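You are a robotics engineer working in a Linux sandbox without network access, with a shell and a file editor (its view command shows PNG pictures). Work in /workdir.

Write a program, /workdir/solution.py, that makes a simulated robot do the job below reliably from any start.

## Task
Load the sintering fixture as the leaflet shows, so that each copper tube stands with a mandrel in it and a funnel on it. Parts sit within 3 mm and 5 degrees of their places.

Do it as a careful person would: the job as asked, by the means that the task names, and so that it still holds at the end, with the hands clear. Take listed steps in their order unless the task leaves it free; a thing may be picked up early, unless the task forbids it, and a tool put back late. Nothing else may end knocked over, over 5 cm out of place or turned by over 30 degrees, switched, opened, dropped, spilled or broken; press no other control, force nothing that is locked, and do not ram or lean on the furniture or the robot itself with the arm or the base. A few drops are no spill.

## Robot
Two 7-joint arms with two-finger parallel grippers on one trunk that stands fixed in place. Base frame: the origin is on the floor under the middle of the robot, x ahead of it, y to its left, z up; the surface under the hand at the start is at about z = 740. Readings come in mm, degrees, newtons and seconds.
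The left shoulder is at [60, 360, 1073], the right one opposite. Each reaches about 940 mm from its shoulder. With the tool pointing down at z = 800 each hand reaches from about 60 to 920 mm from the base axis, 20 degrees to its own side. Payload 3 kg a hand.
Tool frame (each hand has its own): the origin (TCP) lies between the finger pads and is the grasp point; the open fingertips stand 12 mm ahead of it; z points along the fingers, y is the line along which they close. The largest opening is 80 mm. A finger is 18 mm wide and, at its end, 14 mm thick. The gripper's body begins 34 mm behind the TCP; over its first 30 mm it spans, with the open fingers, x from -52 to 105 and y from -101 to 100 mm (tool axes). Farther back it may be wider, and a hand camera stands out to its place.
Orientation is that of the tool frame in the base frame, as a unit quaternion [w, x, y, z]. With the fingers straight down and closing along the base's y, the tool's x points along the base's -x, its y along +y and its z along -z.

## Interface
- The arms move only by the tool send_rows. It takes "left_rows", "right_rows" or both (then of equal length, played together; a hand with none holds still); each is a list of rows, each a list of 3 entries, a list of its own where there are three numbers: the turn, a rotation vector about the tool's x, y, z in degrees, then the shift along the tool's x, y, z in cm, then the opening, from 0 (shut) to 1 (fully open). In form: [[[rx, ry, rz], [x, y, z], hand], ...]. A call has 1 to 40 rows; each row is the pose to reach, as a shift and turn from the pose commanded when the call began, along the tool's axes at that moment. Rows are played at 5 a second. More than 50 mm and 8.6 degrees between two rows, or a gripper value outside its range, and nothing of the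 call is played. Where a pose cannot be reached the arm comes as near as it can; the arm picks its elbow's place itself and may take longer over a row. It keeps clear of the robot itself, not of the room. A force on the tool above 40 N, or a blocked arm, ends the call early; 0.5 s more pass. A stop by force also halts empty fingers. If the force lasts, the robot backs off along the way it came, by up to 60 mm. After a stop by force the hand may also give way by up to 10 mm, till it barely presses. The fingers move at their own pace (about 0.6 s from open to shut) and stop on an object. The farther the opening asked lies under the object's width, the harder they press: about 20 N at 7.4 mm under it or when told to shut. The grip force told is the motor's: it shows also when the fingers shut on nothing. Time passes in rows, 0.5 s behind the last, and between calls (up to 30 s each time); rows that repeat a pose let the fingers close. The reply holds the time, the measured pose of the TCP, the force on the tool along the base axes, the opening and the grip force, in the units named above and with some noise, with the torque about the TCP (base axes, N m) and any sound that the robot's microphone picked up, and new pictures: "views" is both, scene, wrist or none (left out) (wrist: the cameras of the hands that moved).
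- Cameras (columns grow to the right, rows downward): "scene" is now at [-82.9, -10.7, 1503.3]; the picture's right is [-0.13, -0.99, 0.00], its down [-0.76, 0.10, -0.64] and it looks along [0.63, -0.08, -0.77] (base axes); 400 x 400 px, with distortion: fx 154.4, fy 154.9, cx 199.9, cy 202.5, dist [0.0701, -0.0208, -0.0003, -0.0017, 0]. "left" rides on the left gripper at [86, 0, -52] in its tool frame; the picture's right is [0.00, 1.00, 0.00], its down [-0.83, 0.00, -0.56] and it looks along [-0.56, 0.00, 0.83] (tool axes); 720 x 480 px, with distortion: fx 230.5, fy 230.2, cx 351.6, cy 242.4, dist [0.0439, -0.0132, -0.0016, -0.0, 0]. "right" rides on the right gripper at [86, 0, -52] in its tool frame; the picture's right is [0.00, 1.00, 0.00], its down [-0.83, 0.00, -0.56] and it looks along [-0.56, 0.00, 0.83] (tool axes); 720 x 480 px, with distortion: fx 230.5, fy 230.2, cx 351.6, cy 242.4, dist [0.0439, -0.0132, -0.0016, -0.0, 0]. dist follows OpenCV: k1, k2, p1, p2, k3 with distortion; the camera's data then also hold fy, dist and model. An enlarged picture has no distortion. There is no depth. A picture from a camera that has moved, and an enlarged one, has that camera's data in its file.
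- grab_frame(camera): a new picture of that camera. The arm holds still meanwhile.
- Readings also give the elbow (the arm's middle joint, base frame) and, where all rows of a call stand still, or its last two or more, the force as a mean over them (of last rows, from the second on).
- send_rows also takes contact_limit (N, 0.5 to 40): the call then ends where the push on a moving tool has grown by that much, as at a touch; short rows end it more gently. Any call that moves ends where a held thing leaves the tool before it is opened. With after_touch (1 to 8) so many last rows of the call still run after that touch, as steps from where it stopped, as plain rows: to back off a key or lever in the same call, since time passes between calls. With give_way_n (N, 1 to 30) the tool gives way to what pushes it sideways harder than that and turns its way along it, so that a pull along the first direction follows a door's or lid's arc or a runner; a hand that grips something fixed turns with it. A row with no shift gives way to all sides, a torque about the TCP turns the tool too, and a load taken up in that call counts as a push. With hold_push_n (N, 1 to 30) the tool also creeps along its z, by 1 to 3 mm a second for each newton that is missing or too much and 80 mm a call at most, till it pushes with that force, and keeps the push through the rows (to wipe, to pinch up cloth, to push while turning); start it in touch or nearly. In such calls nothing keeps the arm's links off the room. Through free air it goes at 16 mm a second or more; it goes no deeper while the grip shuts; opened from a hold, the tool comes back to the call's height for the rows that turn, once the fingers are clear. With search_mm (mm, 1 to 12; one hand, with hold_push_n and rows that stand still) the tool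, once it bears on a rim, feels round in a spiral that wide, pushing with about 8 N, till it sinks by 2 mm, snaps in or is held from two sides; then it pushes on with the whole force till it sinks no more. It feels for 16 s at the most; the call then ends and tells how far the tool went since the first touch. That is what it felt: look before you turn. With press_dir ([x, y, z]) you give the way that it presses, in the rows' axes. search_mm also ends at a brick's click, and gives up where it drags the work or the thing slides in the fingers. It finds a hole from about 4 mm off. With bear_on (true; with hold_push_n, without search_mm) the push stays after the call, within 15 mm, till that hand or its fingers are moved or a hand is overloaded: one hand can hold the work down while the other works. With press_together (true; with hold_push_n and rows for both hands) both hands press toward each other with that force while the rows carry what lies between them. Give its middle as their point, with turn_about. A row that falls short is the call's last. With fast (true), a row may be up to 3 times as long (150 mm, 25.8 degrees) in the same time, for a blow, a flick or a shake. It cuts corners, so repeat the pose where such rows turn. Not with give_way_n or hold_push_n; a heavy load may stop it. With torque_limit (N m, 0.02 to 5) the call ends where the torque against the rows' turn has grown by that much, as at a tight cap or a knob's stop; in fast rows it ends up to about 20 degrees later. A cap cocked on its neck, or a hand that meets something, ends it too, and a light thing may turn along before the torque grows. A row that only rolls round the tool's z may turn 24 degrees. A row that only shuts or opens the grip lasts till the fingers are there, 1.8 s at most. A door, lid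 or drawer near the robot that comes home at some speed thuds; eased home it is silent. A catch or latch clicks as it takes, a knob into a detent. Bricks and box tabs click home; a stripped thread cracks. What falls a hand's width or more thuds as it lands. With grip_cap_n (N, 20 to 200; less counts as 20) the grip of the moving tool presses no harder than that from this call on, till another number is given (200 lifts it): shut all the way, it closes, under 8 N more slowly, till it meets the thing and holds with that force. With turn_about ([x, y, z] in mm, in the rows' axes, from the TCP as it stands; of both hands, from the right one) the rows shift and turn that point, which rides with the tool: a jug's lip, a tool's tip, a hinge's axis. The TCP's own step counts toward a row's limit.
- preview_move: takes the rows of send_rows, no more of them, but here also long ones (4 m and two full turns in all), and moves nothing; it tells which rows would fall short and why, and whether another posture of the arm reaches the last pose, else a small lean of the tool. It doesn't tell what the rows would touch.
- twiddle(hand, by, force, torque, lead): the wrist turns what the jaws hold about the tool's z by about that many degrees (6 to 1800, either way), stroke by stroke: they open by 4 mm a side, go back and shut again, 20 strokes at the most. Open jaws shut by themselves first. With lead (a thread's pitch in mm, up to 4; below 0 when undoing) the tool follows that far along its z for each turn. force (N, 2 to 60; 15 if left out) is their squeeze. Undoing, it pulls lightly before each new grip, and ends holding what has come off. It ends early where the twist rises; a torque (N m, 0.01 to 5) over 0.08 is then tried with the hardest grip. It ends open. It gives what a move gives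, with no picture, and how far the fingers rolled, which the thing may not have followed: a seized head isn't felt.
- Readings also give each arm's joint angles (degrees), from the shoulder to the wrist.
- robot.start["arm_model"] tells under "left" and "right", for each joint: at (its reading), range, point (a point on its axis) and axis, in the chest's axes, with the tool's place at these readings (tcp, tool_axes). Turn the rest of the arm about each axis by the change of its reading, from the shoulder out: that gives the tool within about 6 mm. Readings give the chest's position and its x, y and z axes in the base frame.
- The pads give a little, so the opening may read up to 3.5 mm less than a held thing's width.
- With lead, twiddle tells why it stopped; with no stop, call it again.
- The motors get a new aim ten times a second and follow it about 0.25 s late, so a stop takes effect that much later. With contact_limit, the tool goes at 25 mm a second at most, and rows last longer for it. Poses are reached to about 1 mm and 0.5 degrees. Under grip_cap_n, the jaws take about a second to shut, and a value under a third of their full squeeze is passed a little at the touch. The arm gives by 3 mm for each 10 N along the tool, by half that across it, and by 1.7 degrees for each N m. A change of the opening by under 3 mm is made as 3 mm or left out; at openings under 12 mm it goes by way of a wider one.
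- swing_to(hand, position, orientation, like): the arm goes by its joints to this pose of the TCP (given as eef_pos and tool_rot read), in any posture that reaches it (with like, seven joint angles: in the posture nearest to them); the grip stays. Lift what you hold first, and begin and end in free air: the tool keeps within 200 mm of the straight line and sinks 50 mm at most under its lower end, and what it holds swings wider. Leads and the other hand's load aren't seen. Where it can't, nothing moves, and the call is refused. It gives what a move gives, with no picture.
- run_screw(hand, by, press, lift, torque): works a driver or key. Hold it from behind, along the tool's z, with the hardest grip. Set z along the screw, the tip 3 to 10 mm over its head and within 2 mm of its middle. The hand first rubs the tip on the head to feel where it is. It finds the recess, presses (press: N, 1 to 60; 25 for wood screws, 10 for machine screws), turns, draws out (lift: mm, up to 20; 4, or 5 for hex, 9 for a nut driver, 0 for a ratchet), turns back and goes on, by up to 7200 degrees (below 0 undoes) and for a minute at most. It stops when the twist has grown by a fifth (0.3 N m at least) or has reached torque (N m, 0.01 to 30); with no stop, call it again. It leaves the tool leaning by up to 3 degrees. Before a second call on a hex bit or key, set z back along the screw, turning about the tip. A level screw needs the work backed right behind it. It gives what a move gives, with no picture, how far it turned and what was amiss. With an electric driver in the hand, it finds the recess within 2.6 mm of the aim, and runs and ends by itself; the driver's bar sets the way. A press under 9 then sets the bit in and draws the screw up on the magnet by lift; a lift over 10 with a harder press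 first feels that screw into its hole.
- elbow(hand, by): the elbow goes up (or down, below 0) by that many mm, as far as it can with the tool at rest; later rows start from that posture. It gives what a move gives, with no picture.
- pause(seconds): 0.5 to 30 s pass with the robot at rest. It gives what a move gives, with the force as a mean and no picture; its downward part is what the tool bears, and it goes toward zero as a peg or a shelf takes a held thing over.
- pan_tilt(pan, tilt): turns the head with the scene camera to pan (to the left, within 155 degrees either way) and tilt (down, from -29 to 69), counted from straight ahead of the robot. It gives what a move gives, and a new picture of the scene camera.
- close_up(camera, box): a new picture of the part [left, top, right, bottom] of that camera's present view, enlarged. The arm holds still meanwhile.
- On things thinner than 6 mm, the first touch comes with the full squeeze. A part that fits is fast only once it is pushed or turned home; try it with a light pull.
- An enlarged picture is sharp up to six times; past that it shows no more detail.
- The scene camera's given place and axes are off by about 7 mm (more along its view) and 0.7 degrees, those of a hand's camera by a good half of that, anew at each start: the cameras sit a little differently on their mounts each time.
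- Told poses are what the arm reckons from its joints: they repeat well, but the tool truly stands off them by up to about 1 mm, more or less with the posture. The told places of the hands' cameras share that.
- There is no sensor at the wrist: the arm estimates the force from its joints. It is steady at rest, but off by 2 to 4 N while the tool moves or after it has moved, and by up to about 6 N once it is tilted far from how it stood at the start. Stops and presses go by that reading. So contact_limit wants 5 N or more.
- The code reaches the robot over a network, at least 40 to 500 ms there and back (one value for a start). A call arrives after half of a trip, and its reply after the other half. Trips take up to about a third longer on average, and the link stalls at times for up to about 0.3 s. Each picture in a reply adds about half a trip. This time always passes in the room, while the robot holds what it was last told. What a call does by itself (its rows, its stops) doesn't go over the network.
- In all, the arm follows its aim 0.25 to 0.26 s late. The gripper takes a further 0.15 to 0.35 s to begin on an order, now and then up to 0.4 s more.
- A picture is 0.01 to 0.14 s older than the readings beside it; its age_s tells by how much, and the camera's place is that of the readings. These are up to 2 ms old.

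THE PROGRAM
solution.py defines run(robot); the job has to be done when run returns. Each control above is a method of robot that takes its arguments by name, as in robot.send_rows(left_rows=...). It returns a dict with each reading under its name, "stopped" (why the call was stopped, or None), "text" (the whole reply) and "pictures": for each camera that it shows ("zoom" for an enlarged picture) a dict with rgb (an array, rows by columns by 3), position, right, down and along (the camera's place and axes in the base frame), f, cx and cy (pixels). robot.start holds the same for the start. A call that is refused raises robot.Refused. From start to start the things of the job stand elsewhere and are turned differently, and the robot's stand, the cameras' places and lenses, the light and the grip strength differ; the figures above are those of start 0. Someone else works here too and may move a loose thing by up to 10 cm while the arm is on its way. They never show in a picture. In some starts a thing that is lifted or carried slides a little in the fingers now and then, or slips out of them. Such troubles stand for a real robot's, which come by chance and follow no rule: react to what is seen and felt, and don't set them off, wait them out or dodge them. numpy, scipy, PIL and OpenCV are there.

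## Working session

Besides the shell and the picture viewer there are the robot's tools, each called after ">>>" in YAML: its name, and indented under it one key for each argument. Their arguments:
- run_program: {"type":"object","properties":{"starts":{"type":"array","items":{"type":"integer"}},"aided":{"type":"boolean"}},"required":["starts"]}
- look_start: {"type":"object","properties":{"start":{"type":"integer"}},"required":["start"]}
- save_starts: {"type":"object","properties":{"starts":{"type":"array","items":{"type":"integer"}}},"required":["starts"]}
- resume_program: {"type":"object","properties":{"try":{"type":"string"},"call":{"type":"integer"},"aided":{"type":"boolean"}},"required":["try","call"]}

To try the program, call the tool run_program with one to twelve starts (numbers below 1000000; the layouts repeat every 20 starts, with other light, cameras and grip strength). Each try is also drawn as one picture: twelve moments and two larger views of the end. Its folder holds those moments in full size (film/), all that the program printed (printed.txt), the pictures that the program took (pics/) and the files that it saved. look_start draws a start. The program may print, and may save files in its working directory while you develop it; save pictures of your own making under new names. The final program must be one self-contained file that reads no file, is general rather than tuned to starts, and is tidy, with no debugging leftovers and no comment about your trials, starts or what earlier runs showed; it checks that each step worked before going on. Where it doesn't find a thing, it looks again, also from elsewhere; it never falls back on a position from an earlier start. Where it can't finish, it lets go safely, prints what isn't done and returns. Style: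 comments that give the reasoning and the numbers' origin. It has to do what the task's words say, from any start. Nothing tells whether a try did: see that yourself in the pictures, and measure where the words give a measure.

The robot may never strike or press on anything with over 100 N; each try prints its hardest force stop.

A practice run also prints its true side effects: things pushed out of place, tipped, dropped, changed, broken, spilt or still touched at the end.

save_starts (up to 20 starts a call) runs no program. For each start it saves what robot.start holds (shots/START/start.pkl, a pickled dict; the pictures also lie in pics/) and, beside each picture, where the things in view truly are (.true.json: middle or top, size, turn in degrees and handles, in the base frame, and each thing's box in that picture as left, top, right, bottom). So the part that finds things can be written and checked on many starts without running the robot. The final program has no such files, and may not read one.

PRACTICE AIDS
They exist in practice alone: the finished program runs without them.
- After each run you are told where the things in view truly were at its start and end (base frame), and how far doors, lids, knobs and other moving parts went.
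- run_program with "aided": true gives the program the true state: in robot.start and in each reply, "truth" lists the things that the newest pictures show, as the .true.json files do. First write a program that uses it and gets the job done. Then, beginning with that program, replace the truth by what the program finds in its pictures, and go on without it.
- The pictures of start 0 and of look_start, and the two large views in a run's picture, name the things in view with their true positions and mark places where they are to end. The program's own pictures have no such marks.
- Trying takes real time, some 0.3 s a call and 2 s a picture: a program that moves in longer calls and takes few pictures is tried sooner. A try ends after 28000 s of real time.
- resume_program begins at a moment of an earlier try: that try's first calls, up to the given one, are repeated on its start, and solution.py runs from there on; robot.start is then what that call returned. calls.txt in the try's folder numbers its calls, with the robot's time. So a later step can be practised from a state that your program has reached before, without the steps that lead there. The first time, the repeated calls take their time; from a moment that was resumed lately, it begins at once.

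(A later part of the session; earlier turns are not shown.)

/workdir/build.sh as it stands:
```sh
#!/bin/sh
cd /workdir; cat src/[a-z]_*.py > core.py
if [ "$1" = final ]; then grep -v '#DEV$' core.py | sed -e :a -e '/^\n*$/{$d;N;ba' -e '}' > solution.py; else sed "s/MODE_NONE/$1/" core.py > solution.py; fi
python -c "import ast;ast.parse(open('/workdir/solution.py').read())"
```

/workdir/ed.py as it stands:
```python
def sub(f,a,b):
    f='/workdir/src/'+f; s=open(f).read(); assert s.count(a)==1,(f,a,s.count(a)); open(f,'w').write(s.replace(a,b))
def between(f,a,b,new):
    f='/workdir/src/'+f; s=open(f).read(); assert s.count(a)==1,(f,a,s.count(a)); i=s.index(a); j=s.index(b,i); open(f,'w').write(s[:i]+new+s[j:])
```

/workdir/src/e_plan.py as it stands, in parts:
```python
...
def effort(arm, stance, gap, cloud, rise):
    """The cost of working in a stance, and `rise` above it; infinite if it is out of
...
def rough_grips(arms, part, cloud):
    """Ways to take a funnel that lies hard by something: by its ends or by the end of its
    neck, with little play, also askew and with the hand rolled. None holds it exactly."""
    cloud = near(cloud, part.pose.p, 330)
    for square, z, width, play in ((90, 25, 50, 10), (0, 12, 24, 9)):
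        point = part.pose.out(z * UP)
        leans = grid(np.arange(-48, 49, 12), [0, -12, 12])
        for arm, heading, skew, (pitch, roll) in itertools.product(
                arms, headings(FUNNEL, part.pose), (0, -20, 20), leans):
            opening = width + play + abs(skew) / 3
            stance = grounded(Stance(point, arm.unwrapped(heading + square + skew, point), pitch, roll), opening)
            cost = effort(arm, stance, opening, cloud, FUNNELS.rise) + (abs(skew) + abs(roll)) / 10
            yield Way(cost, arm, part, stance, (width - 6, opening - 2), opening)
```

```bash
cd /workdir && sed -n 360,700p src/f_job.py
```

```text
        from above. So is all of its place if a neighbour now stands before the camera."""
        view, among = arm.look(part.skin), self.others(part)
        if part.hole:
            found = fit([view], part.shape, part.pose, (0, 3, 1.5, 0, 0, 0), (0.3, 2, 1, 1, 0, 0),
                        upright(part.pose.p, arm.stance.heading), among)
        else:
            found = fit_resting([view], part.shape, part.pose, 4, 4, 2, among)
        log("  steady", found.pose.p - part.pose.p, found.pose.tilt, found.support, tag=(view, found))  #DEV
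        if found.support > 0.35:
            part.pose = found.pose
        return found.support > 0.35 or found.seen < 0.1

    def pick(self, way):
        """Takes hold of the part and draws it up; tells whether it has it."""
        arm, part, planned = way.arm, way.part, way.part.pose

        def stance():
            """The planned stance, carried along with what the looks have found since."""
            pointing = course(part.shape, planned)
            swing = 0 if pointing is None else wrap(course(part.shape, part.pose) - pointing)
            held_at = [pose.out(part.kind.hold * UP) for pose in (planned, part.pose)]
            shift = held_at[1] + turn([0, 0, swing]) @ (way.stance.p - held_at[0]) - way.stance.p
            shift[2] *= way.stance.p[2] > TABLE + 20  # down there the table sets the height
            return Stance(way.stance.p + shift, *(way.stance.angles + [swing, 0, 0]))

        log("pick", part.kind.name, arm.name, way.cost, way.stance.p, way.stance.angles, way.opening)  #DEV
        self.use(arm)
        arm.opening = way.opening
        above = part.skin[:, 2].max() + 45
        self.travel(arm, way.stance.level(max(above, self.HIGH)))
        wide = arm.look()
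        if not self.unchanged(wide):
            return False
        arm.go(way.stance.level(above))
        if not self.sight(arm, part, wide) or stance().apart(way.stance) > 8:
            return False  # not where the plan had it: plan again
        arm.go(stance().level(above - 25))
        if any(arm.go(stance(), pace=4, touch=self.TOUCH) for _ in range(2)) and self.steady(arm, part):
            if length(stance().p - arm.tool.p) > 1.5:
                arm.go(stance(), pace=2.5, touch=self.TOUCH)
            off = inject_grip(arm, part)  #DEV
            arm.grip(0)
            arm.part, part.grip = part, squared(arm.tool.inverse() @ part.pose)
            part.grip = off(part.grip)  #DEV
            log("  grip", arm.gap, part.grip.p, arm.force)  #DEV
            if way.gaps[0] < arm.gap < way.gaps[1]:
                self.parts.remove(part)
                self.move(arm, arm.stance.moved(45 * UP), pace=12)  # slowly out of the 24 mm deep hole
                return True
        arm.failed.append(way.stance)
        self.release(arm, way.opening, above)
        return False

    def release(self, arm, opening, height):
        arm.part = None
        arm.grip(opening)
        with contextlib.suppress(FellShort):  # the next travel gets the arm out of that
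            arm.go(arm.stance.level(max(height, arm.stance.p[2])), pace=20)

    # ---- placing

    def sight_base(self, own, side, among):
        """The base's pose as the working arm sees it from here, or None; and the other
        hand's view, shifted by the mm or two that it needs to agree."""
        seen = fit(own, self.fixture(), self.base.pose, (0,) * 6, (1, 1, 0.3, 0, 0, 0.15), among=among)
        afar = fit([side], self.fixture(), seen.pose, (0, 5, 5, 0, 0, 0), (0.5, 3, 3, 0, 0, 0),
                   side.camera @ Pose(R=turn([0, -90, 0])), among)
        log("  seat", seen.pose.p - self.base.pose.p, seen.support, afar.pose.p - seen.pose.p, afar.support, tag=(own[-1], seen))  #DEV
        if afar.support > 0.3:
            side = side.as_from(side.told.moved(seen.pose.p - afar.pose.p))
        return seen.pose if seen.support > 0.3 else None, side

    def sight_seat(self, views, kind, x, base, among):
        """A mandrel or a funnel has to meet the top of its tube, which has a mm of play."""
        seat = self.seat_pose(kind, x, base)
        if kind in (MANDRELS, FUNNELS):
            tube = self.seat_pose(TUBES, x, base)
            others = self.others(*(p for p in self.seated() if p.kind is TUBES and p.seat == x))
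            others.members += among.members
            found = fit(views, TUBE, tube, (0,) * 6, (0.2, 0.2, 0.2, 0.5, 0.5, 0), among=others)
            lean = found.pose.out(TUBE.height * UP) - tube.out(TUBE.height * UP)
            log("  tube top", lean, found.support, tag=(views[1], found))  #DEV
            if found.support > 0.4:
                seat = seat.moved(0.7 * lean * [1, 1, 0])
        return seat

    def lower(self, arm, stance, drop):
        """Lowers the load till it touches, and tells how far short of the stance that was.
        The arm stops a quarter of a second late, so it creeps. A stop anywhere but on the
        rim, `drop` above, may be a chamfer or the arm's own error: then it goes on once more."""
        self.move(arm, stance.moved((drop + 36) * UP), stance.moved((drop + 7) * UP))
        short = np.inf
        for _ in range(3):
            self.move(arm, stance.moved(-7 * UP), pace=2.5, touch=self.TOUCH)
            before, short = short, arm.tool.p[2] - stance.p[2]
            log("  down", short, arm.tool.p - stance.p, arm.force)  #DEV
            if short < 2.5 or abs(short - drop) < 2 or before - short < 1.5:
                break
        return short

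    def put(self, arm, goal, x, swing):
        """Brings the load to rest in its seat at `x`, or else on the table; tells whether
        it is there. `swing` is how far it may have turned in the fingers."""
        part, kind = arm.part, arm.part.kind
        drop = 0 if x is None else kind.entry - kind.rest
        cost, stance = best_placing(arm, part, part.grip, goal, self.cloud(), arm.stance.heading)
        log(" put", x, cost, stance.heading, stance.pitch)  #DEV
        if cost == np.inf:
            return False
        # Two looks, both higher than a load can slide. The bar hides the fixture from the
        # camera, so that is looked at from beside it.
        hover, own = stance.moved([-65 if kind is BARS and drop else 0, 0, drop]), []
        for height in (61, 36):
            self.travel(arm, hover.moved(height * UP))
            load = (arm.tool @ part.grip).out(part.shape.skin)
            box = np.vstack([load, load - 25 * UP, goal.out(grid([-55, 55], [-35, 35], [drop]))])
            own.append(arm.look(box))
        side = self.other(arm).look(box)
        hand = (Hand(arm.gap), own[-1].tool)
        carried = Group([hand] + [(part.shape, view.tool @ part.grip) for view in own])
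        base, side = self.sight_base(own, side, carried)
        grip, found = fit_held(own, side, part.shape, part.grip, swing, Group([hand]))
        if found.support > 0.4 and (base or x is None):
            part.grip = grip
            if x is not None:
                goal = self.sight_seat([*own, side], kind, x, base, carried)
            stance = placing_stance(part, grip, goal, stance.heading)
            # Under 8 mm short it is well into its hole, and slides the rest by itself.
            if -5 < self.lower(arm, stance, drop) < 8:
                return True
            self.move(arm, stance.at(arm.stance.p).level(stance.p[2] + drop + 30), pace=8)
        arm.failed.append(stance)
        return False

    def check(self, part):
        """Looks whether a part sits in its seat, if in doubt from more sides. One that is
        stuck too high counts as loose again; one that isn't there as lost."""
        views, among = [], self.others(part)
        for swing in (None, -35, 35):
            views.append(self.busy.look(part.skin, most=3) if swing is None
                         else self.look_over(part.pose.p - [50, 0, 0], self.HIGH, swing, part.skin))
            found = fit(views, part.shape, part.pose, (2, 2, 12, 0, 0, 0), (1, 1, 6, 0.8, 0.8, 0.5), among=among)
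            there = part.kind.evidence(views, found, among) > 0.4
            log("  check", found.pose.p - part.pose.p, found.pose.tilt, found.support, part.kind.evidence(views, found, among), tag=(views[-1], found))  #DEV
            off = length(middle(part.shape, found.pose) - middle(part.shape, part.pose))
            if there and off < 3 and found.pose.tilt < 5:  # the task's own limits
                return
        part.seat = None
        if there:
            part.pose = found.pose
        else:
            self.forget(part)

    # ---- the steps

    def carry(self, way, goal, x=None):
        """One go at bringing a part to its seat at `x`, or to a place on the table. If it
        won't go in, it is put back where it came from, to be gripped afresh."""
        arm, part, kind = way.arm, way.part, way.part.kind
        try:
            if not self.pick(way):
                return
            inject_drop(self, arm, part, goal)  #DEV
            if any(self.put(arm, goal, x, swing) for swing in (8, 20, 35, 35)):
                part = Part(kind, goal, seat=x)
            else:
                back = placing_stance(part, part.grip, part.pose, way.stance.heading)
                self.travel(arm, back.moved(55 * UP))
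                self.lower(arm, back, 25)
        except Slipped:
            place = (arm.tool @ part.grip).p
            log("SLIPPED", arm.tool.p, arm.tool.p - way.stance.p, arm.gap, [l for l in arm.said.split("\n") if "sound" in l or "heard" in l or "thud" in l])  #DEV
            if x is None or length((place - goal.p)[:2]) > 5:
                self.release(arm, kind.opening, self.HIGH)
                self.lost_at = place
                return
            part = Part(kind, goal, seat=x)
        self.parts.append(part)
        self.release(arm, kind.opening, part.skin[:, 2].max() + 40)
        if part.seat is not None:
            self.check(part)

    def shifting(self, part):
        """The cheapest (way, goal) that brings a part to a free spot, standing if it can stand
        there. Else it is laid where, and pointing so, that a hand can then stand it up."""
        kind, cloud, fallen = part.kind, self.cloud(part), part.pose.tilt > 20
        spots = self.free_spots(part, 55 if fallen else 20)
        options = [(best_way(self.arms, part, spot, cloud), spot) for spot in (spots[:8] if fallen else spots[:16:4])]
        best = min(options, key=lambda option: option[0])
        if not fallen or (best[0].part and kind is FUNNELS):
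            return best
        laid = [Part(kind, part.shape.lying(spot.p, pointing)) for spot in spots for pointing in range(0, 360, 45)]
        ends = spots[:4] if kind is FUNNELS else [self.seat_pose(kind, x) for x in self.empty_seats(kind)]
        options = [(np.inf, Way(), None)]
        for arm in self.arms:
            ways = [next(grips(arm, there, -42)) for there in laid]
            ways.sort(key=lambda w: effort(arm, w.stance, w.opening, near(cloud, w.stance.p, 330), kind.rise))
            for there in (way.part for way in ways[:5]):
                way = best_way(self.arms, part, there.pose, cloud)
                then = min(20, *(best_way([arm], there, end, cloud).cost for end in ends))  # at worst it is laid anew
                options.append((way.cost + then, way, there.pose))
        return min(options, key=lambda option: option[0])[1:]

    def draw_out(self, part):
        """Brings a funnel that lies in a corner into the open, in a rough grip. It is set down
        with the hand leaning as it did to take it, and then has to be found afresh."""
        cloud = self.cloud(part)
        way = min(rough_grips(self.arms, part, cloud))
        way = inject_rough(self, part, cloud, way)  #DEV
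        arm, (_, pitch, roll), height = way.arm, way.stance.angles, way.stance.p[2]
        stances = [Stance(spot.p, arm.unwrapped(heading, spot.p), pitch, roll).level(height)
                   for spot in self.free_spots(part, 55)[:4] for heading in range(0, 360, 30)]
        costs = [way.cost + effort(arm, stance, way.opening, cloud, FUNNELS.rise) for stance in stances]
        log("draw out", way.cost, min(costs), way.stance.angles - [course(FUNNEL, part.pose), 0, 0], way.opening)  #DEV
        if min(costs) == np.inf:
            return False
        stance = stances[np.argmin(costs)]
        stance = inject_wall(self, way, cloud, stance)  #DEV
        with contextlib.suppress(Slipped):
            if not self.pick(way):
                return True
            self.travel(arm, stance.moved(45 * UP))
            self.lower(arm, stance, 0)
        self.lost_at = arm.tool.p
        self.release(arm, way.opening, self.HIGH)
        return True

    def shift(self, part):
        """Moves a part that can't be brought to its seat from where it is; tells whether it tried."""
        way, goal = self.shifting(part)
        log("shift", part.kind.name, way.cost, goal and goal.p, goal and goal.tilt)  #DEV
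        if way.part:
            self.carry(way, goal)
        return bool(way.part) or (part.kind is FUNNELS and lies(part.pose) and self.draw_out(part))

    def clear_the_way(self, kind):
        """The bar or a funnel may stand so near the base that the hand could hardly get at
        it once the fixture has grown. Such a part is moved first, if that clearly pays."""
        seat = self.seat_pose(kind, 0)
        grown = [self.seat_pose(k, x).out(k.shape.skin) for k in KIT[:KIT.index(kind)] for x in k.xs]

        def later(part, pose):
            return best_way(self.arms, Part(kind, pose), seat, np.vstack([self.cloud(part), *grown])).cost

        def moved(part):
            cost = later(part, part.pose)
            way, goal = self.shifting(part) if cost > 3 else (Way(), None)
            pays = way.cost + 1 < cost and later(part, goal) + 2 < cost
            log("clear", part.kind.name, cost, way.cost, goal and goal.p, pays)  #DEV
            if pays:
                self.carry(way, goal)
            return pays

        for _ in range(len(kind.xs) + 3):
            if self.lost_at is not None:
                self.survey()
            if not any(moved(part) for part in self.loose(kind) if length(part.pose.p - self.base.pose.p) < 230):
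                return

    def install(self, kind):
        """Fills the seats of one kind, the most awkward seat first, each with the handiest
        part, or with the part that is stuck in it. A fallen part needs a leaning hand and so
        the most room: it comes before the others, and gets the easiest seat."""
        for _ in range(len(kind.xs) + 12):
            if not self.empty_seats(kind):
                return
            if self.lost_at is not None or not self.loose(kind):
                self.survey()
            if self.empty_seats(kind) and not self.loose(kind):
                raise GiveUp(f"no further {kind.name} is to be found in reach")
            fallen, ways = [p for p in self.loose(kind) if p.pose.tilt > 20], []
            for x in self.empty_seats(kind):
                seat = self.seat_pose(kind, x)
                stuck = [p for p in self.loose(kind) if length((p.pose.p - seat.p)[:2]) < 8]
                way = min(best_way(self.arms, p, seat, self.cloud(p)) for p in stuck or fallen or self.loose(kind))
                ways += [(way, seat, x)] * bool(way.part)
            if ways:
                self.carry(*(min if fallen else max)(ways, key=lambda option: option[0]))
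            elif not any(self.shift(p) for p in fallen or self.loose(kind) if not p.hole):
                # What no hand can get at may have been misread, so it is searched for afresh.
                for part in fallen or self.loose(kind):
                    self.doubt(part)
        if self.empty_seats(kind):
            raise GiveUp(f"a {kind.name} won't go into its place")

    def inspect(self):
        """A last look at the funnels. They ride on everything else, so they would show it
        if anything had been knocked since it was checked."""
        funnels = [part for part in self.seated() if part.kind is FUNNELS]
        self.busy.opening = 80
        box = np.vstack([part.skin for part in funnels])
        view = self.look_over(self.base.pose.p - [110, 0, 0], self.HIGH + 20, 0, box)
        for part in funnels:
            log("  last", FUNNELS.stands_at([view], part.pose, self.others(part)))  #DEV
            if FUNNELS.stands_at([view], part.pose, self.others(part)) < 0.4:
                self.check(part)

    def work(self):
        self.find(self.find_base(), fallen=False)
        self.survey(fallen=False)
        if not all(thing.pose for thing in (self.leaflet, *self.stands.values())):
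            raise GiveUp("the leaflet or a stand wasn't found, so the hands can't go down safely")
        for kind in (BARS, FUNNELS):
            self.clear_the_way(kind)
        for kind in KIT:
            self.install(kind)
        self.inspect()
        self.install(FUNNELS)

    def withdraw(self, arm):
        """Sets down what the hand still holds, on whatever is under it, and parks it."""
        if arm.part:
            with contextlib.suppress(FellShort):
                arm.go(arm.stance.level(TABLE + 15), pace=4, touch=self.TOUCH)
            self.release(arm, arm.part.kind.opening, self.HIGH)
        self.park(arm)


def run(robot):
    job = Job(robot)
    try:
        job.work()
        print("The fixture is loaded.")
    except (GiveUp, robot.Refused) as reason:
        undone = [f"{len(job.empty_seats(kind))} x {kind.name}" for kind in KIT if job.empty_seats(kind)]
        print(f"Not finished: {reason}. Not put in: {', '.join(undone) or 'nothing'}.")
    for arm in job.arms:
        try:
            job.withdraw(arm)
        except (GiveUp, robot.Refused) as reason:
            print(f"The {arm.name} arm isn't parked: {reason}.")
```

```bash
cd /workdir && rm -rf src_v2c && cp -r src src_v2c && python - <<'E'
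from ed import sub
sub('e_plan.py','''    neck, with little play, also askew and with the hand rolled. None holds it exactly."""''','''    neck, with little play, also askew and with the hand rolled. None holds it exactly, and
    rolled pads meet its flat ends only at an edge, so that costs most."""''')
sub('e_plan.py','''            cost = effort(arm, stance, opening, cloud, FUNNELS.rise) + (abs(skew) + abs(roll)) / 10
''','''            unsure = (abs(skew) + abs(roll) * (3 if square else 1)) / 10
            cost = effort(arm, stance, opening, cloud, FUNNELS.rise) + unsure
''')
E
sh build.sh final; wc -l solution.py; grep -n "DEV\|log(\|inject" solution.py; awk 'length>120' solution.py | wc -l; python -m pyflakes solution.py 2>&1 | head; sed -n 1,320p solution.py
```

```text
1836 solution.py
350:    r, g, b = np.moveaxis(np.log(np.asarray(rgb, np.float32) + 12), -1, 0)
0
python3.13: No module named pyflakes
"""Load the sintering fixture as its leaflet shows.

Order of the leaflet: two ceramic posts into the base's outer holes, the guide bar
onto the posts, three tubes through the bar, a mandrel into each tube, a funnel onto
each tube.

Everything is found by laying the outline of a known shape on the edges in the hand
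cameras' pictures. The clamped base is the target that calibrates those cameras. Each
part is measured where it stands, again in the fingers, and once more in its seat.

Lengths are mm, angles degrees, forces N. A shape's frame has its origin in the middle
of its underside, z up and x along its length.
"""
import contextlib
import copy
import itertools

import cv2
import numpy as np
from scipy.optimize import least_squares
from scipy.spatial.transform import Rotation

TABLE = 740.0
UP = np.array([0.0, 0.0, 1.0])


# ------------------------------------------------------------------ geometry

def turn(vector):
    return Rotation.from_rotvec(vector, degrees=True).as_matrix()


def turn_of(matrix):
    return Rotation.from_matrix(matrix).as_rotvec(degrees=True)


def unit(v):
    return v / np.maximum(np.linalg.norm(v, axis=-1, keepdims=True), 1e-9)


def length(v):
    return float(np.linalg.norm(v))


def wrap(angle, period=360.0):
    return (angle + period / 2) % period - period / 2


def bearing(v):
    return float(np.degrees(np.arctan2(v[1], v[0])))


def grid(*axes):
    return np.stack(np.meshgrid(*axes, indexing="ij"), -1).reshape(-1, len(axes))


def spaced(low, high, step):
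    return np.linspace(low, high, int(np.ceil(abs(high - low) / step)) + 1)


def circle(count):
    angles = np.linspace(0, 2 * np.pi, count, endpoint=False)
    return np.c_[np.cos(angles), np.sin(angles), 0 * angles]


class Pose:
    """A frame: origin p, and axes as the columns of R."""

    def __init__(self, p=(0, 0, 0), R=np.eye(3)):
        self.p, self.R = np.array(p, float), np.array(R, float)

    def __matmul__(self, other):
        return Pose(self.out(other.p), self.R @ other.R)

    def out(self, points):
        return np.asarray(points, float) @ self.R.T + self.p

    def into(self, points):
        return (np.asarray(points, float) - self.p) @ self.R

    def inverse(self):
        return Pose(-self.p @ self.R, self.R.T)

    def moved(self, shift):
        return Pose(self.p + shift, self.R)

    def nudged(self, by, about):
        """Shifted by by[:3] and turned by by[3:], both in the frame `about`."""
        return about @ Pose(by[:3], turn(by[3:])) @ about.inverse() @ self

    def apart(self, other):
        """The distance from another pose, a degree counting as a mm."""
        return length(self.p - other.p) + length(turn_of(self.R.T @ other.R))

    @property
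    def yaw(self):
        return bearing(self.R[:, 0])

    @property
    def tilt(self):
        return float(np.degrees(np.arccos(np.clip(self.R[2, 2], -1, 1))))


def upright(p, yaw=0.0):
    return Pose(p, turn([0, 0, yaw]))


def pierced(box, eye, points):
    """Which points have the box (low corner, high corner) between them and the eye."""
    rays = points - eye
    cuts = (box[:, None] - eye) / np.where(abs(rays) < 1e-9, 1e-9, rays)
    enter, leave = cuts.min(0).max(1), cuts.max(0).min(1)
    return (enter < leave) & (enter < 1) & (leave > 0)


# ------------------------------------------------------------------ shapes
# In a shape's own frame, outline(eye) gives the edges seen from `eye` as points, their
# tangents and their weights, and hides(eye, points) tells which points it covers.
# `skin` is a cloud of surface points for clearance checks.

class Block:
    """A box with a row of chamfered holes, given as (x, radius)."""

    CHAMFER = 1.7

    def __init__(self, size, holes=()):
        self.size, self.holes = np.array(size, float), holes
        a, b, self.height = self.size / [2, 2, 1]
        self.box = np.array([(-a, -b, 0), (a, b, self.height)])
        cloud = grid(spaced(-a, a, 7), spaced(-b, b, 7), spaced(0, self.height, 8))
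        self.skin = cloud[(abs(cloud[:, 0]) == a) | (abs(cloud[:, 1]) == b) | (cloud[:, 2] == self.height)]

    def outline(self, eye):
        half, points, tangents = self.size / 2, [], []
        for across, sign in itertools.product((0, 1), (-1, 1)):
            along = np.eye(3)[1 - across]
            run = spaced(2 - half[1 - across], half[1 - across] - 2, 3 if across else 2)
            foot = run[:, None] * along + sign * half[across] * np.eye(3)[across]
            # A side that is seen clearly adds its lower edge, thinly: shadow blurs it.
            edges = [foot + self.height * UP]
            if sign * eye[across] - half[across] > 0.15 * eye[2]:
                edges.append(foot[::3])
            points += edges
            tangents += [np.tile(along, (len(edge), 1)) for edge in edges]
        # Either rim of a chamfer can be the bolder one, by the light, so both are drawn.
        for x, radius in self.holes:
            out = circle(16)
            foot = radius * out + [x, 0, self.height - self.CHAMFER]
            facing = ((eye - foot) * (UP - out)).sum(1) > 0
            points += [foot + self.CHAMFER * (out + UP), foot[facing]]
            tangents += [np.cross(UP, out), np.cross(UP, out[facing])]
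        points = np.vstack(points)
        return points, np.vstack(tangents), np.ones(len(points))

    def hides(self, eye, points):
        return pierced(self.box + [[0.6], [-0.6]], eye, points)


class Turned:
    """A solid of revolution; the profile (z, radius) runs up its outside."""

    def __init__(self, profile, bore=0.0, mouth=0.0):
        """`bore` and `mouth` are the radii of the openings in its underside and its top."""
        self.outside = np.array(profile, float)
        self.height, self.radius = self.outside[-1, 0], self.outside[:, 1].max()
        self.thickest = self.outside[self.outside[:, 1] == self.radius, 0]  # where that stretch begins and ends
        underside = [(1, bore), (0, bore)] if bore else [(0, 0)]
        top = [(self.height, mouth), (self.height - 1, mouth)] if mouth else [(self.height, 0)]
        self.profile = np.vstack([underside, self.outside, top])
        self.skin = np.vstack([self.radius_at(z) * circle(int(self.radius) + 5) + z * UP
                               for z in spaced(0, self.height, 5)])

    def radius_at(self, z):
        return np.interp(z, *self.outside.T, left=0, right=0)

    def contains(self, points):
        return np.hypot(points[..., 0], points[..., 1]) < self.radius_at(points[..., 2]) - 0.25

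    def outline(self, eye):
        """Only its ends and steps tell how far the part is along its axis, so the edges
        near them weigh five times as much as the middle of a long flank."""
        far, towards = max(np.hypot(eye[0], eye[1]), 1e-6), np.arctan2(eye[1], eye[0])
        steps = np.diff(self.profile, axis=0)
        normals = unit(np.c_[-steps[:, 1], steps[:, 0]])
        rows = []
        # Flanks: the two lines on each cone along which the sight grazes it.
        for (z0, r0), (dz, dr) in zip(self.profile, steps):
            cosine = (r0 + dr / dz * (eye[2] - z0)) / far if dz > 2 else 1
            if abs(cosine) < 1:
                up = spaced(0.7, dz - 0.7, 2)[:, None]
                weights = 0.4 + 1.6 * np.exp(-(np.minimum(up, dz - up) / 10) ** 2)
                for angle in towards + np.arccos(cosine) * np.array([-1, 1]):
                    out = np.array([np.cos(angle), np.sin(angle), 0])
                    run = dr / dz * out + UP
                    rows.append(np.hstack([r0 * out + z0 * UP + up * run, 0 * up + unit(run), weights]))
        # Rims: where a face in sight meets one out of sight, or makes a sharp corner.
        # A rim seen edge-on would count twice on one line, so its weight is halved; from
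        # over 200 mm away it is only a few pixels across, and counts ever less.
        for k in range(1, len(steps)):
            z, r = self.profile[k]
            out = circle(int(24 + 2 * r))
            facing = [n[0] * (eye[2] - z) + n[1] * (out @ eye - r) > 0 for n in normals[k - 1:k + 1]]
            sharp = normals[k - 1] @ normals[k] < 0.6
            keep = (facing[0] != facing[1]) | (sharp & facing[0] & facing[1])
            weight = min(2, 0.8 + r / 4) * (min(1, 0.5 + abs(eye[2] - z) / far) if keep.all() else 1)
            weight *= min(1, 200 / length(eye - z * UP)) ** 2
            rows.append(np.c_[r * out + z * UP, np.cross(UP, out), np.full(len(out), weight)][keep])
        rows = np.vstack(rows)
        sight = rows[:, None, :3] + unit(eye - rows[:, :3])[:, None] * np.arange(1.5, 70, 1.5)[:, None]
        rows = rows[~self.contains(sight).any(1)]
        return rows[:, :3], rows[:, 3:6], rows[:, 6]

    def hides(self, eye, points):
        """Each line of sight is tried where it passes nearest to the axis."""
        rays = unit(eye - points) + 1e-9
        nearest = -(points * rays)[:, :2].sum(1) / (rays[:, :2] ** 2).sum(1)
        ends = np.sort(([0.1, self.height - 0.1] - points[:, 2:]) / rays[:, 2:], axis=1)
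        along = np.maximum(np.clip(nearest, *ends.T)[:, None] + [-8, -3, 0, 3, 8], 0)
        return self.contains(points[:, None] + rays[:, None] * along[..., None]).any(1)

    def lying(self, point, pointing):
        """Its pose at rest on its side, the middle over the point and the top pointing
        that way. It tilts to where its middle comes lowest."""
        z, r = self.outside.T
        tilts = np.radians(np.arange(-12, 12.5, 0.5))
        heights = (np.outer(np.cos(tilts), r) - np.outer(np.sin(tilts), z - self.height / 2)).max(1)
        R = turn([0, 0, pointing]) @ turn([0, 90 - np.degrees(tilts[heights.argmin()]), 0])
        return Pose(point + heights.min() * UP - R[:, 2] * self.height / 2, R)

    def end_for_end(self, pose):
        """Its pose at rest in the same place, the other way round."""
        if lies(pose):
            return pose.nudged(np.array([0, 0, 0, 0, 0, 180]), upright(middle(self, pose)))
        return pose @ Pose(self.height * UP, turn([180, 0, 0]))


class Group:
    """Shapes that stand together, each as (shape, pose)."""

    def __init__(self, members):
        self.members = members

    def outline(self, eye):
        rows = []
        for k, (shape, pose) in enumerate(self.members):
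            points, tangents, weights = shape.outline(pose.into(eye))
            row = np.c_[pose.out(points), tangents @ pose.R.T, weights]
            rows.append(row[~Group(self.members[:k] + self.members[k + 1:]).hides(eye, row[:, :3])])
        rows = np.vstack(rows)
        return rows[:, :3], rows[:, 3:6], rows[:, 6]

    def hides(self, eye, points):
        hidden = np.zeros(len(points), bool)
        for shape, pose in self.members:
            hidden |= shape.hides(pose.into(eye), pose.into(points))
        return hidden


class Leaflet:
    """An A3 sheet that stands on its long edge and leans back along y by 28 degrees."""

    WIDTH, SLOPE = 420, 298
    PLANE = Pose(R=turn([90 - 28, 0, 0]))

    def __init__(self):
        # The skin is a little larger and 3 mm nearer, for the error in finding it.
        self.skin = self.points(grid(spaced(-220, 220, 10), spaced(0, self.SLOPE + 10, 5))) - [0, 3, 0]

    def points(self, uv):
        return uv @ self.PLANE.R[:, :2].T

    def outline(self, eye):
        sides = grid([-self.WIDTH / 2, self.WIDTH / 2], spaced(5, self.SLOPE - 5, 5))
        top = grid(spaced(5 - self.WIDTH / 2, self.WIDTH / 2 - 5, 5), [self.SLOPE])
        tangents = np.vstack([0 * sides + [0, 1], 0 * top + [1, 0]])
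        return self.points(np.vstack([sides, top])), self.points(tangents), np.ones(len(tangents))

    def hides(self, eye, points):
        box = np.array([(-self.WIDTH / 2, 0, -2), (self.WIDTH / 2, self.SLOPE, -1)])
        return pierced(box, self.PLANE.into(eye), self.PLANE.into(points))


def middle(shape, pose):
    return pose.out(shape.height / 2 * UP)


def lies(pose):
    return 20 < pose.tilt < 160


def course(shape, pose):
    """Which way a thing points on the table; None for a round one that stands."""
    if isinstance(shape, Turned):
        return bearing(pose.R[:, 2]) if lies(pose) else None
    return pose.yaw


# Sizes of the kit, measured from enlarged side and top views of each piece.
POST_X, TUBE_X = (-95.0, 95.0), (-48.0, 0.0, 48.0)
BASE = Block((236, 70, 28), [(x, 5.15) for x in POST_X] + [(x, 6.2) for x in TUBE_X])
BAR = Block((220, 36, 12), [(x, 4.6) for x in POST_X] + [(x, 6.7) for x in TUBE_X])
CLAMP = Block((26, 22, 40))
SHORT_STAND, LONG_STAND = Block((88, 56, 30)), Block((132, 56, 30))
POST = Turned([(0, 4), (1, 5), (18, 5), (18, 9), (63, 9), (63, 4), (77, 4), (81, 2)])
TUBE = Turned([(0, 4.2), (8, 6), (110, 6)], mouth=4.8)
MANDREL = Turned([(0, 1.9), (4, 3.5), (131, 3.5), (135, 1.9)])
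FUNNEL = Turned([(0, 12), (34, 12), (40.5, 17), (50, 17)], bore=7, mouth=14.5)
LEAFLET = Leaflet()
ALONE = Group([])

# ------------------------------------------------------------------ pictures

# The hand camera in the tool frame, as the robot's description gives it; its axes are
# the picture's right, its down and the line of sight.
MOUNT = Pose((86, 0, -52), Rotation.from_matrix(
    [[0, -0.8268, -0.5625], [1, 0, 0], [0, -0.5625, 0.8268]]).as_matrix())


def finger_boxes(gap):
    """Both fingers as boxes (low corner, high corner) in the tool frame: the 18 x 14 mm
```

```bash
cd /workdir && cat src/b_vision.py | grep -v '#DEV$'
```

```text
# ------------------------------------------------------------------ pictures

# The hand camera in the tool frame, as the robot's description gives it; its axes are
# the picture's right, its down and the line of sight.
MOUNT = Pose((86, 0, -52), Rotation.from_matrix(
    [[0, -0.8268, -0.5625], [1, 0, 0], [0, -0.5625, 0.8268]]).as_matrix())


def finger_boxes(gap):
    """Both fingers as boxes (low corner, high corner) in the tool frame: the 18 x 14 mm
    ends, and the shanks, which step outward in two stages."""
    boxes = []
    for inner, outer, wide, back, front in ((0, 14, 9, -11, 12), (3, 20, 10, -21, -11), (7, 27, 11, -36, -21)):
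        boxes.append(((-wide, gap / 2 + inner, back), (wide, gap / 2 + outer, front)))
        boxes.append(((-wide, -gap / 2 - outer, back), (wide, -gap / 2 - inner, front)))
    return np.array(boxes, float)


def told_camera(picture):
    axes = np.column_stack([picture[k] for k in ("right", "down", "along")])
    return Pose(picture["position"], Rotation.from_matrix(axes).as_matrix())


def pixels(lens, local):
    """Pixels of points given in the camera's frame (OpenCV's lens model)."""
    depth = np.maximum(local[..., 2], 1e-3)
    x, y = local[..., 0] / depth, local[..., 1] / depth
    if "dist" in lens:
        k1, k2, p1, p2, _ = lens["dist"]
        r2 = np.minimum(x * x + y * y, 3.5)  # the polynomial folds back outside the picture
        gain = 1 + k1 * r2 + k2 * r2 * r2
        x, y = (x * gain + 2 * p1 * x * y + p2 * (r2 + 2 * x * x),
                y * gain + 2 * p2 * x * y + p1 * (r2 + 2 * y * y))
    return np.stack([lens["f"] * x + lens["cx"], lens.get("fy", lens["f"]) * y + lens["cy"]], -1)


def tones(rgb):
    """Brightness, blue against red and green against both, on a log scale, so that
    light and colour cast only shift them. The +12 keeps the grain in the darks down."""
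    r, g, b = np.moveaxis(np.log(np.asarray(rgb, np.float32) + 12), -1, 0)
    return np.stack([(r + g + b) / 3, b - r, g - (r + b) / 2], -1)


def slopes(image, blur):
    smooth = cv2.GaussianBlur(image, (0, 0), blur)
    return [cv2.Sobel(smooth, cv2.CV_32F, dx, 1 - dx, ksize=3) / 8 for dx in (1, 0)]


def edge_field(du, dv, floor):
    """Edge direction as (cos, sin) of twice its normal's angle, times a strength that
    saturates at 1 above `floor`. Clutter averages to nothing against an outline, and a
    faint true edge counts almost as much as a bold false one."""
    uu, vv, uv = (du * du).sum(-1), (dv * dv).sum(-1), (du * dv).sum(-1)
    return np.stack([uu - vv, 2 * uv], -1) / (uu + vv + floor ** 2)[..., None]


def sample(image, uv):
    """The image's values between its pixels."""
    uv = np.clip(uv, 0, np.array(image.shape[1::-1]) - 1.001)
    u, v = np.moveaxis(uv.astype(int), -1, 0)
    a, b = (uv % 1)[..., :1], (uv % 1)[..., 1:]
    return ((1 - b) * ((1 - a) * image[v, u] + a * image[v, u + 1])
            + b * ((1 - a) * image[v + 1, u] + a * image[v + 1, u + 1]))


class View:
    """One picture of a hand's camera, with where the tool stood for it."""

    FAINT = 0.008  # slope of a tone, per pixel, at which an edge stands out from the grain

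    def __init__(self, picture, arm):
        self.lens, self.arm, self.gap = picture, arm, arm.gap
        self.told = told_camera(picture) @ MOUNT.inverse()
        toned = tones(picture["rgb"])
        du, dv = slopes(toned, 1.0)
        self.tones, self.du, self.dv, self.field = (
            image.astype(np.float16) for image in (toned, du, dv, edge_field(du, dv, self.FAINT)))

    def as_from(self, told):
        """This view as if the tool had stood there."""
        view = copy.copy(self)
        view.told = told
        return view

    @property
    def tool(self):
        return self.told.moved(self.arm.bias)

    @property
    def camera(self):
        return self.tool @ self.arm.mount

    def project(self, points):
        return pixels(self.lens, self.camera.into(points))

    def scale(self, point):
        """Pixels per mm at a point."""
        return self.lens["f"] / max(self.camera.into(point)[2], 30.0)

    def sees(self, points):
        """Which points are in the picture and not behind the gripper."""
        local = self.camera.into(points)
        uv = pixels(self.lens, local)
        rows, columns = self.tones.shape[:2]
        seen = ((local[:, 2] > 20) & (uv > 3).all(1) & (uv < [columns - 4, rows - 4]).all(1)
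                & (local[:, 1] < 0.82 * local[:, 2]))  # the gripper's body fills the lower margin
        low = np.flatnonzero(seen & (local[:, 1] > 0.2 * local[:, 2]))  # the fingers' part of the picture
        for box in finger_boxes(self.gap + 1):
            seen[low] &= ~pierced(box, self.arm.mount.p, self.tool.into(points[low]))
        return seen

    def shows(self, colour, points, among):
        """How much of a colour class there is at each of the points that is in sight."""
        points = points[self.sees(points) & ~among.hides(self.camera.p, points)]
        return colour(sample(self.tones, self.project(points)) - self.arm.table_tone)

    def room(self, known=()):
        """A mask of the pixels that show the room, but for the gripper and the known clouds."""
        rows, columns = self.tones.shape[:2]
        mask = np.zeros((rows, columns), np.float32)
        mask[4:min(rows - 4, int(self.lens["cy"] + 0.82 * self.lens["f"])), 4:-4] = 1
        fingers = [self.tool.out(grid(*(box + [[-2], [2]]).T)) for box in finger_boxes(self.gap)]
        for cloud in (*fingers, *known):
            ahead = cloud[self.camera.into(cloud)[:, 2] > 10]
            if len(ahead) > 2:
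                cv2.fillConvexPoly(mask, cv2.convexHull(self.project(ahead).astype(np.int32)), 0)
        return mask

    def redraw(self, image, points):
        """The image's values at a sheet of points (rows by columns by 3); 0 outside it."""
        uv = np.clip(self.project(points), -9, 9999).astype(np.float32)
        return cv2.remap(image, uv, None, cv2.INTER_LINEAR)


# ------------------------------------------------------------------ fitting a shape

class Trace:
    """The part of a shape's outline that one view should show, among other things."""

    def __init__(self, view, shape, pose, among):
        points, tangents, weights = shape.outline(pose.into(view.camera.p))
        world = pose.out(points)
        keep = view.sees(world) & ~among.hides(view.camera.p, world)
        self.whole = weights.sum()
        self.view, self.points, self.weights = view, points[keep], weights[keep]
        self.uv = view.project(world[keep])
        along = unit(view.project(pose.out(self.points + 0.1 * tangents[keep])) - self.uv)
        self.normals = np.c_[along[:, 1], -along[:, 0]]
        self.doubled = np.c_[self.normals[:, 0] ** 2 - self.normals[:, 1] ** 2, 2 * self.normals.prod(1)]

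    def snap(self, window):
        """Finds the edge next to each point, at most `window` pixels off, to a fraction
        of a pixel. `agree` (0 to 1) tells how clear it is and how well it runs along."""
        offsets = np.arange(-window, window + 0.1, 0.5)
        line = self.uv[:, None] + offsets[:, None] * self.normals[:, None]
        nu, nv = self.normals.T[..., None, None]
        slope = np.linalg.norm(sample(self.view.du, line) * nu + sample(self.view.dv, line) * nv, axis=-1)
        left, middle, right = slope[:, :-2], slope[:, 1:-1], slope[:, 2:]
        peaks = (middle >= left) & (middle > right)
        merit = peaks * np.sqrt(middle) * np.exp(-(offsets[1:-1] / window) ** 2)
        best = np.arange(len(slope)), merit.argmax(1)
        a, b, c = left[best], middle[best], right[best]
        self.offsets = offsets[1:-1][best[1]] + np.clip(0.25 * (a - c) / np.minimum(a - 2 * b + c, -1e-9), -0.3, 0.3)
        self.found = self.uv + self.offsets[:, None] * self.normals
        self.agree = peaks[best] * np.clip((sample(self.view.field, self.found) * self.doubled).sum(1), 0, 1)
        return self

    def misfit(self, pose):
        return ((self.view.project(pose.out(self.points)) - self.found) * self.normals).sum(1)


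class Fit:
    """A fitted pose. `support` is the share of the visible outline that lies on edges."""

    def __init__(self, pose, traces, penalty=0.0):
        self.pose, self.traces = pose, traces
        weights = np.concatenate([t.weights for t in traces])
        hits = np.concatenate([t.agree * np.exp(-(t.offsets / 1.5) ** 2) for t in traces])
        self.seen = weights.sum() / max(sum(t.whole for t in traces), 1)
        self.support = float(hits @ weights / weights.sum()) if weights.sum() > 8 else 0.0
        self.merit = self.support - penalty


def search(views, shape, pose, about, spans, among, keep):
    """The best few nudges on a grid that reaches `spans` to either side."""
    traces = [Trace(view, shape, pose, among) for view in views]
    traces = [t for t in traces if len(t.points)]
    if not traces or not any(spans):
        return [np.zeros(6)]
    # A grid step moves the outline by about `step` pixels; the edges are blurred to match.
    main = max(traces, key=lambda t: t.view.scale(pose.p))
    rates = np.array([np.percentile(np.linalg.norm(
        main.view.project(pose.nudged(e, about).out(main.points)) - main.uv, axis=1), 90) for e in np.eye(6)])
    step = 2.5
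    while np.prod(2 * np.ceil(np.array(spans) * rates / step) + 1) > 15000:
        step *= 1.15
    counts = np.ceil(np.array(spans) * rates / step).astype(int)
    nudges = grid(*[np.linspace(-s, s, 2 * n + 1) for s, n in zip(spans, counts)])
    turns = turn(nudges[:, 3:])
    score = np.zeros(len(nudges))
    for t in traces:
        field = cv2.GaussianBlur(t.view.field.astype(np.float32), (0, 0), 0.5 * step)
        field[[0, -1]], field[:, [0, -1]] = 0, 0
        some = slice(None, None, len(t.points) // 150 + 1)
        frame = t.view.camera.inverse() @ about
        local = about.into(pose.out(t.points[some]))
        wanted = t.doubled[some] * t.weights[some, None] * some.step
        for batch in np.array_split(np.arange(len(nudges)), len(nudges) // 1000 + 1):
            moved = frame.out(local @ turns[batch].transpose(0, 2, 1) + nudges[batch, None, :3])
            uv = np.clip(np.rint(pixels(t.view.lens, moved)), 0, np.array(field.shape[1::-1]) - 1).astype(int)
            score[batch] += np.einsum("npk,pk->n", field[uv[..., 1], uv[..., 0]], wanted)
    best = []
    while len(best) < keep and score.max() > -np.inf:
        best.append(nudges[score.argmax()])
        score[(abs(nudges - best[-1]) * rates < 2.5 * step).all(1)] = -np.inf
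    return best


def fit(views, shape, pose, spans, spread, about=None, among=ALONE, keep=4):
    """Fits a shape near `pose`. Its six freedoms are shifts along and turns about the
    axes of `about`; `spans` is how far to search in each, and `spread` the standard
    deviation expected of each (0 holds it still)."""
    about = about or pose
    spread = np.array(spread, float)
    free = np.flatnonzero(spread)
    fits = []
    for nudge in search(views, shape, pose, about, spans, among, keep):
        nudge = nudge.copy()
        for window in (7, 5, 3, 3):
            now = pose.nudged(nudge, about)
            traces = [Trace(view, shape, now, among).snap(window) for view in views]
            errors = np.concatenate([t.misfit(now) for t in traces])
            rates = np.array([np.concatenate([t.misfit(pose.nudged(nudge + 0.05 * e, about)) for t in traces])
                              for e in np.eye(6)[free]]).T
            rates = (rates - errors[:, None]) / 0.05
            # Neighbouring edge points err alike, so each is trusted to 1.5 pixels only.
            trust = np.concatenate([t.agree * t.weights for t in traces]) / 1.5 ** 2
            change = np.zeros(len(free))
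            for _ in range(5):
                w = trust / (1 + ((errors + rates @ change) / (0.25 * window)) ** 2)
                change = -np.linalg.solve(rates.T * w @ rates + np.diag(spread[free] ** -2.0),
                                          rates.T @ (w * errors) + nudge[free] / spread[free] ** 2)
            nudge[free] += change
        now = pose.nudged(nudge, about)
        fits.append(Fit(now, [Trace(view, shape, now, among).snap(3) for view in views],
                        0.004 * np.sum((nudge[free] / spread[free]) ** 2)))
    return max(fits, key=lambda f: f.merit)


def fit_resting(views, shape, pose, along, across, swing, among=ALONE):
    """Fits a thing that rests on the table. A round part on its side may dip an end a little."""
    pointing = course(shape, pose)
    if pointing is None:
        return fit(views, shape, pose, (along, across, 0, 0, 0, 0), (along, across, 0.3, 0, 0, 0), among=among)
    spans = along, across, 0, 0, 0, swing
    if isinstance(shape, Turned):
        about = upright(middle(shape, pose), pointing)
        return fit(views, shape, pose, spans, (along, across, 0.5, 0, 90 / shape.height, swing), about, among)
    return fit(views, shape, pose, spans, (along, across, 0.3, 0, 0, swing), among=among)


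def fit_seated(views, shape, pose, among):
    """Fits a part that should stand in a hole, where it has a little play."""
    return fit(views, shape, pose, (0,) * 6, (0.7, 0.7, 0.7, 1, 1, 0), among=among)


def fit_held(own, side, shape, grip, swing, among):
    """A held part's pose in the tool, and the fit. The hand's own views were taken a little
    apart, so what lies behind the part can't pass for its ends in both. Even so they hardly
    tell a slide from a swing; the other hand's view from the side does. The part may have
    swung on the pads, or slid till the fingertips hold its very end (34 mm, for a post); that
    has to fit clearly better."""
    tool = own[-1].tool
    views = [view.as_from(own[-1].told) for view in own] + [side]
    about = upright(tool.p, bearing(tool.R[:, 1]) - 90)
    firm = fit(views, shape, tool @ grip, (0,) * 6, (0.7, 0.6, 0.7, 0.3, 0.6, 0.3), about, among)
    slid = fit(views, shape, tool @ grip, (2, 0, 34, 0, swing, 0), (1.5, 1, 14, 0.3, swing / 2, 0.3), about, among, 6)
    found = slid if slid.merit > firm.merit + 0.03 else firm
    return tool.inverse() @ found.pose, found


def calibrate(arm, views, base):
    """Corrects the camera's mount (told to some 4 mm and 0.4 degrees) from views of the
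    clamped base under several turns of the tool; returns the base's pose."""
    traces = []
    for view in views:
        found = fit([view], BASE, base, (14, 14, 0, 0, 0, 2.5), (9, 9, 4, 0.7, 0.7, 2))
        if found.support > 0.5:
            traces += found.traces
    if len(traces) < 4:
        return None
    spread = np.array([4, 4, 4, 0.5, 0.5, 0.5, 20, 20, 1, 5])

    def apply(x):
        arm.mount = MOUNT.nudged(x[:6], MOUNT)
        return upright([*(base.p[:2] + x[6:8]), TABLE + x[8]], base.yaw + x[9])

    def residuals(x):
        pose = apply(x)
        errors = np.concatenate([t.misfit(pose) * np.sqrt(t.agree) for t in traces])
        return np.r_[np.arcsinh(errors / 0.4) * 0.4, x / spread]

    x = least_squares(residuals, np.zeros(10)).x
    for _ in range(2):
        traces = [Trace(t.view, BASE, apply(x), ALONE).snap(3) for t in traces]
        x = least_squares(residuals, x).x
    return apply(x)
```

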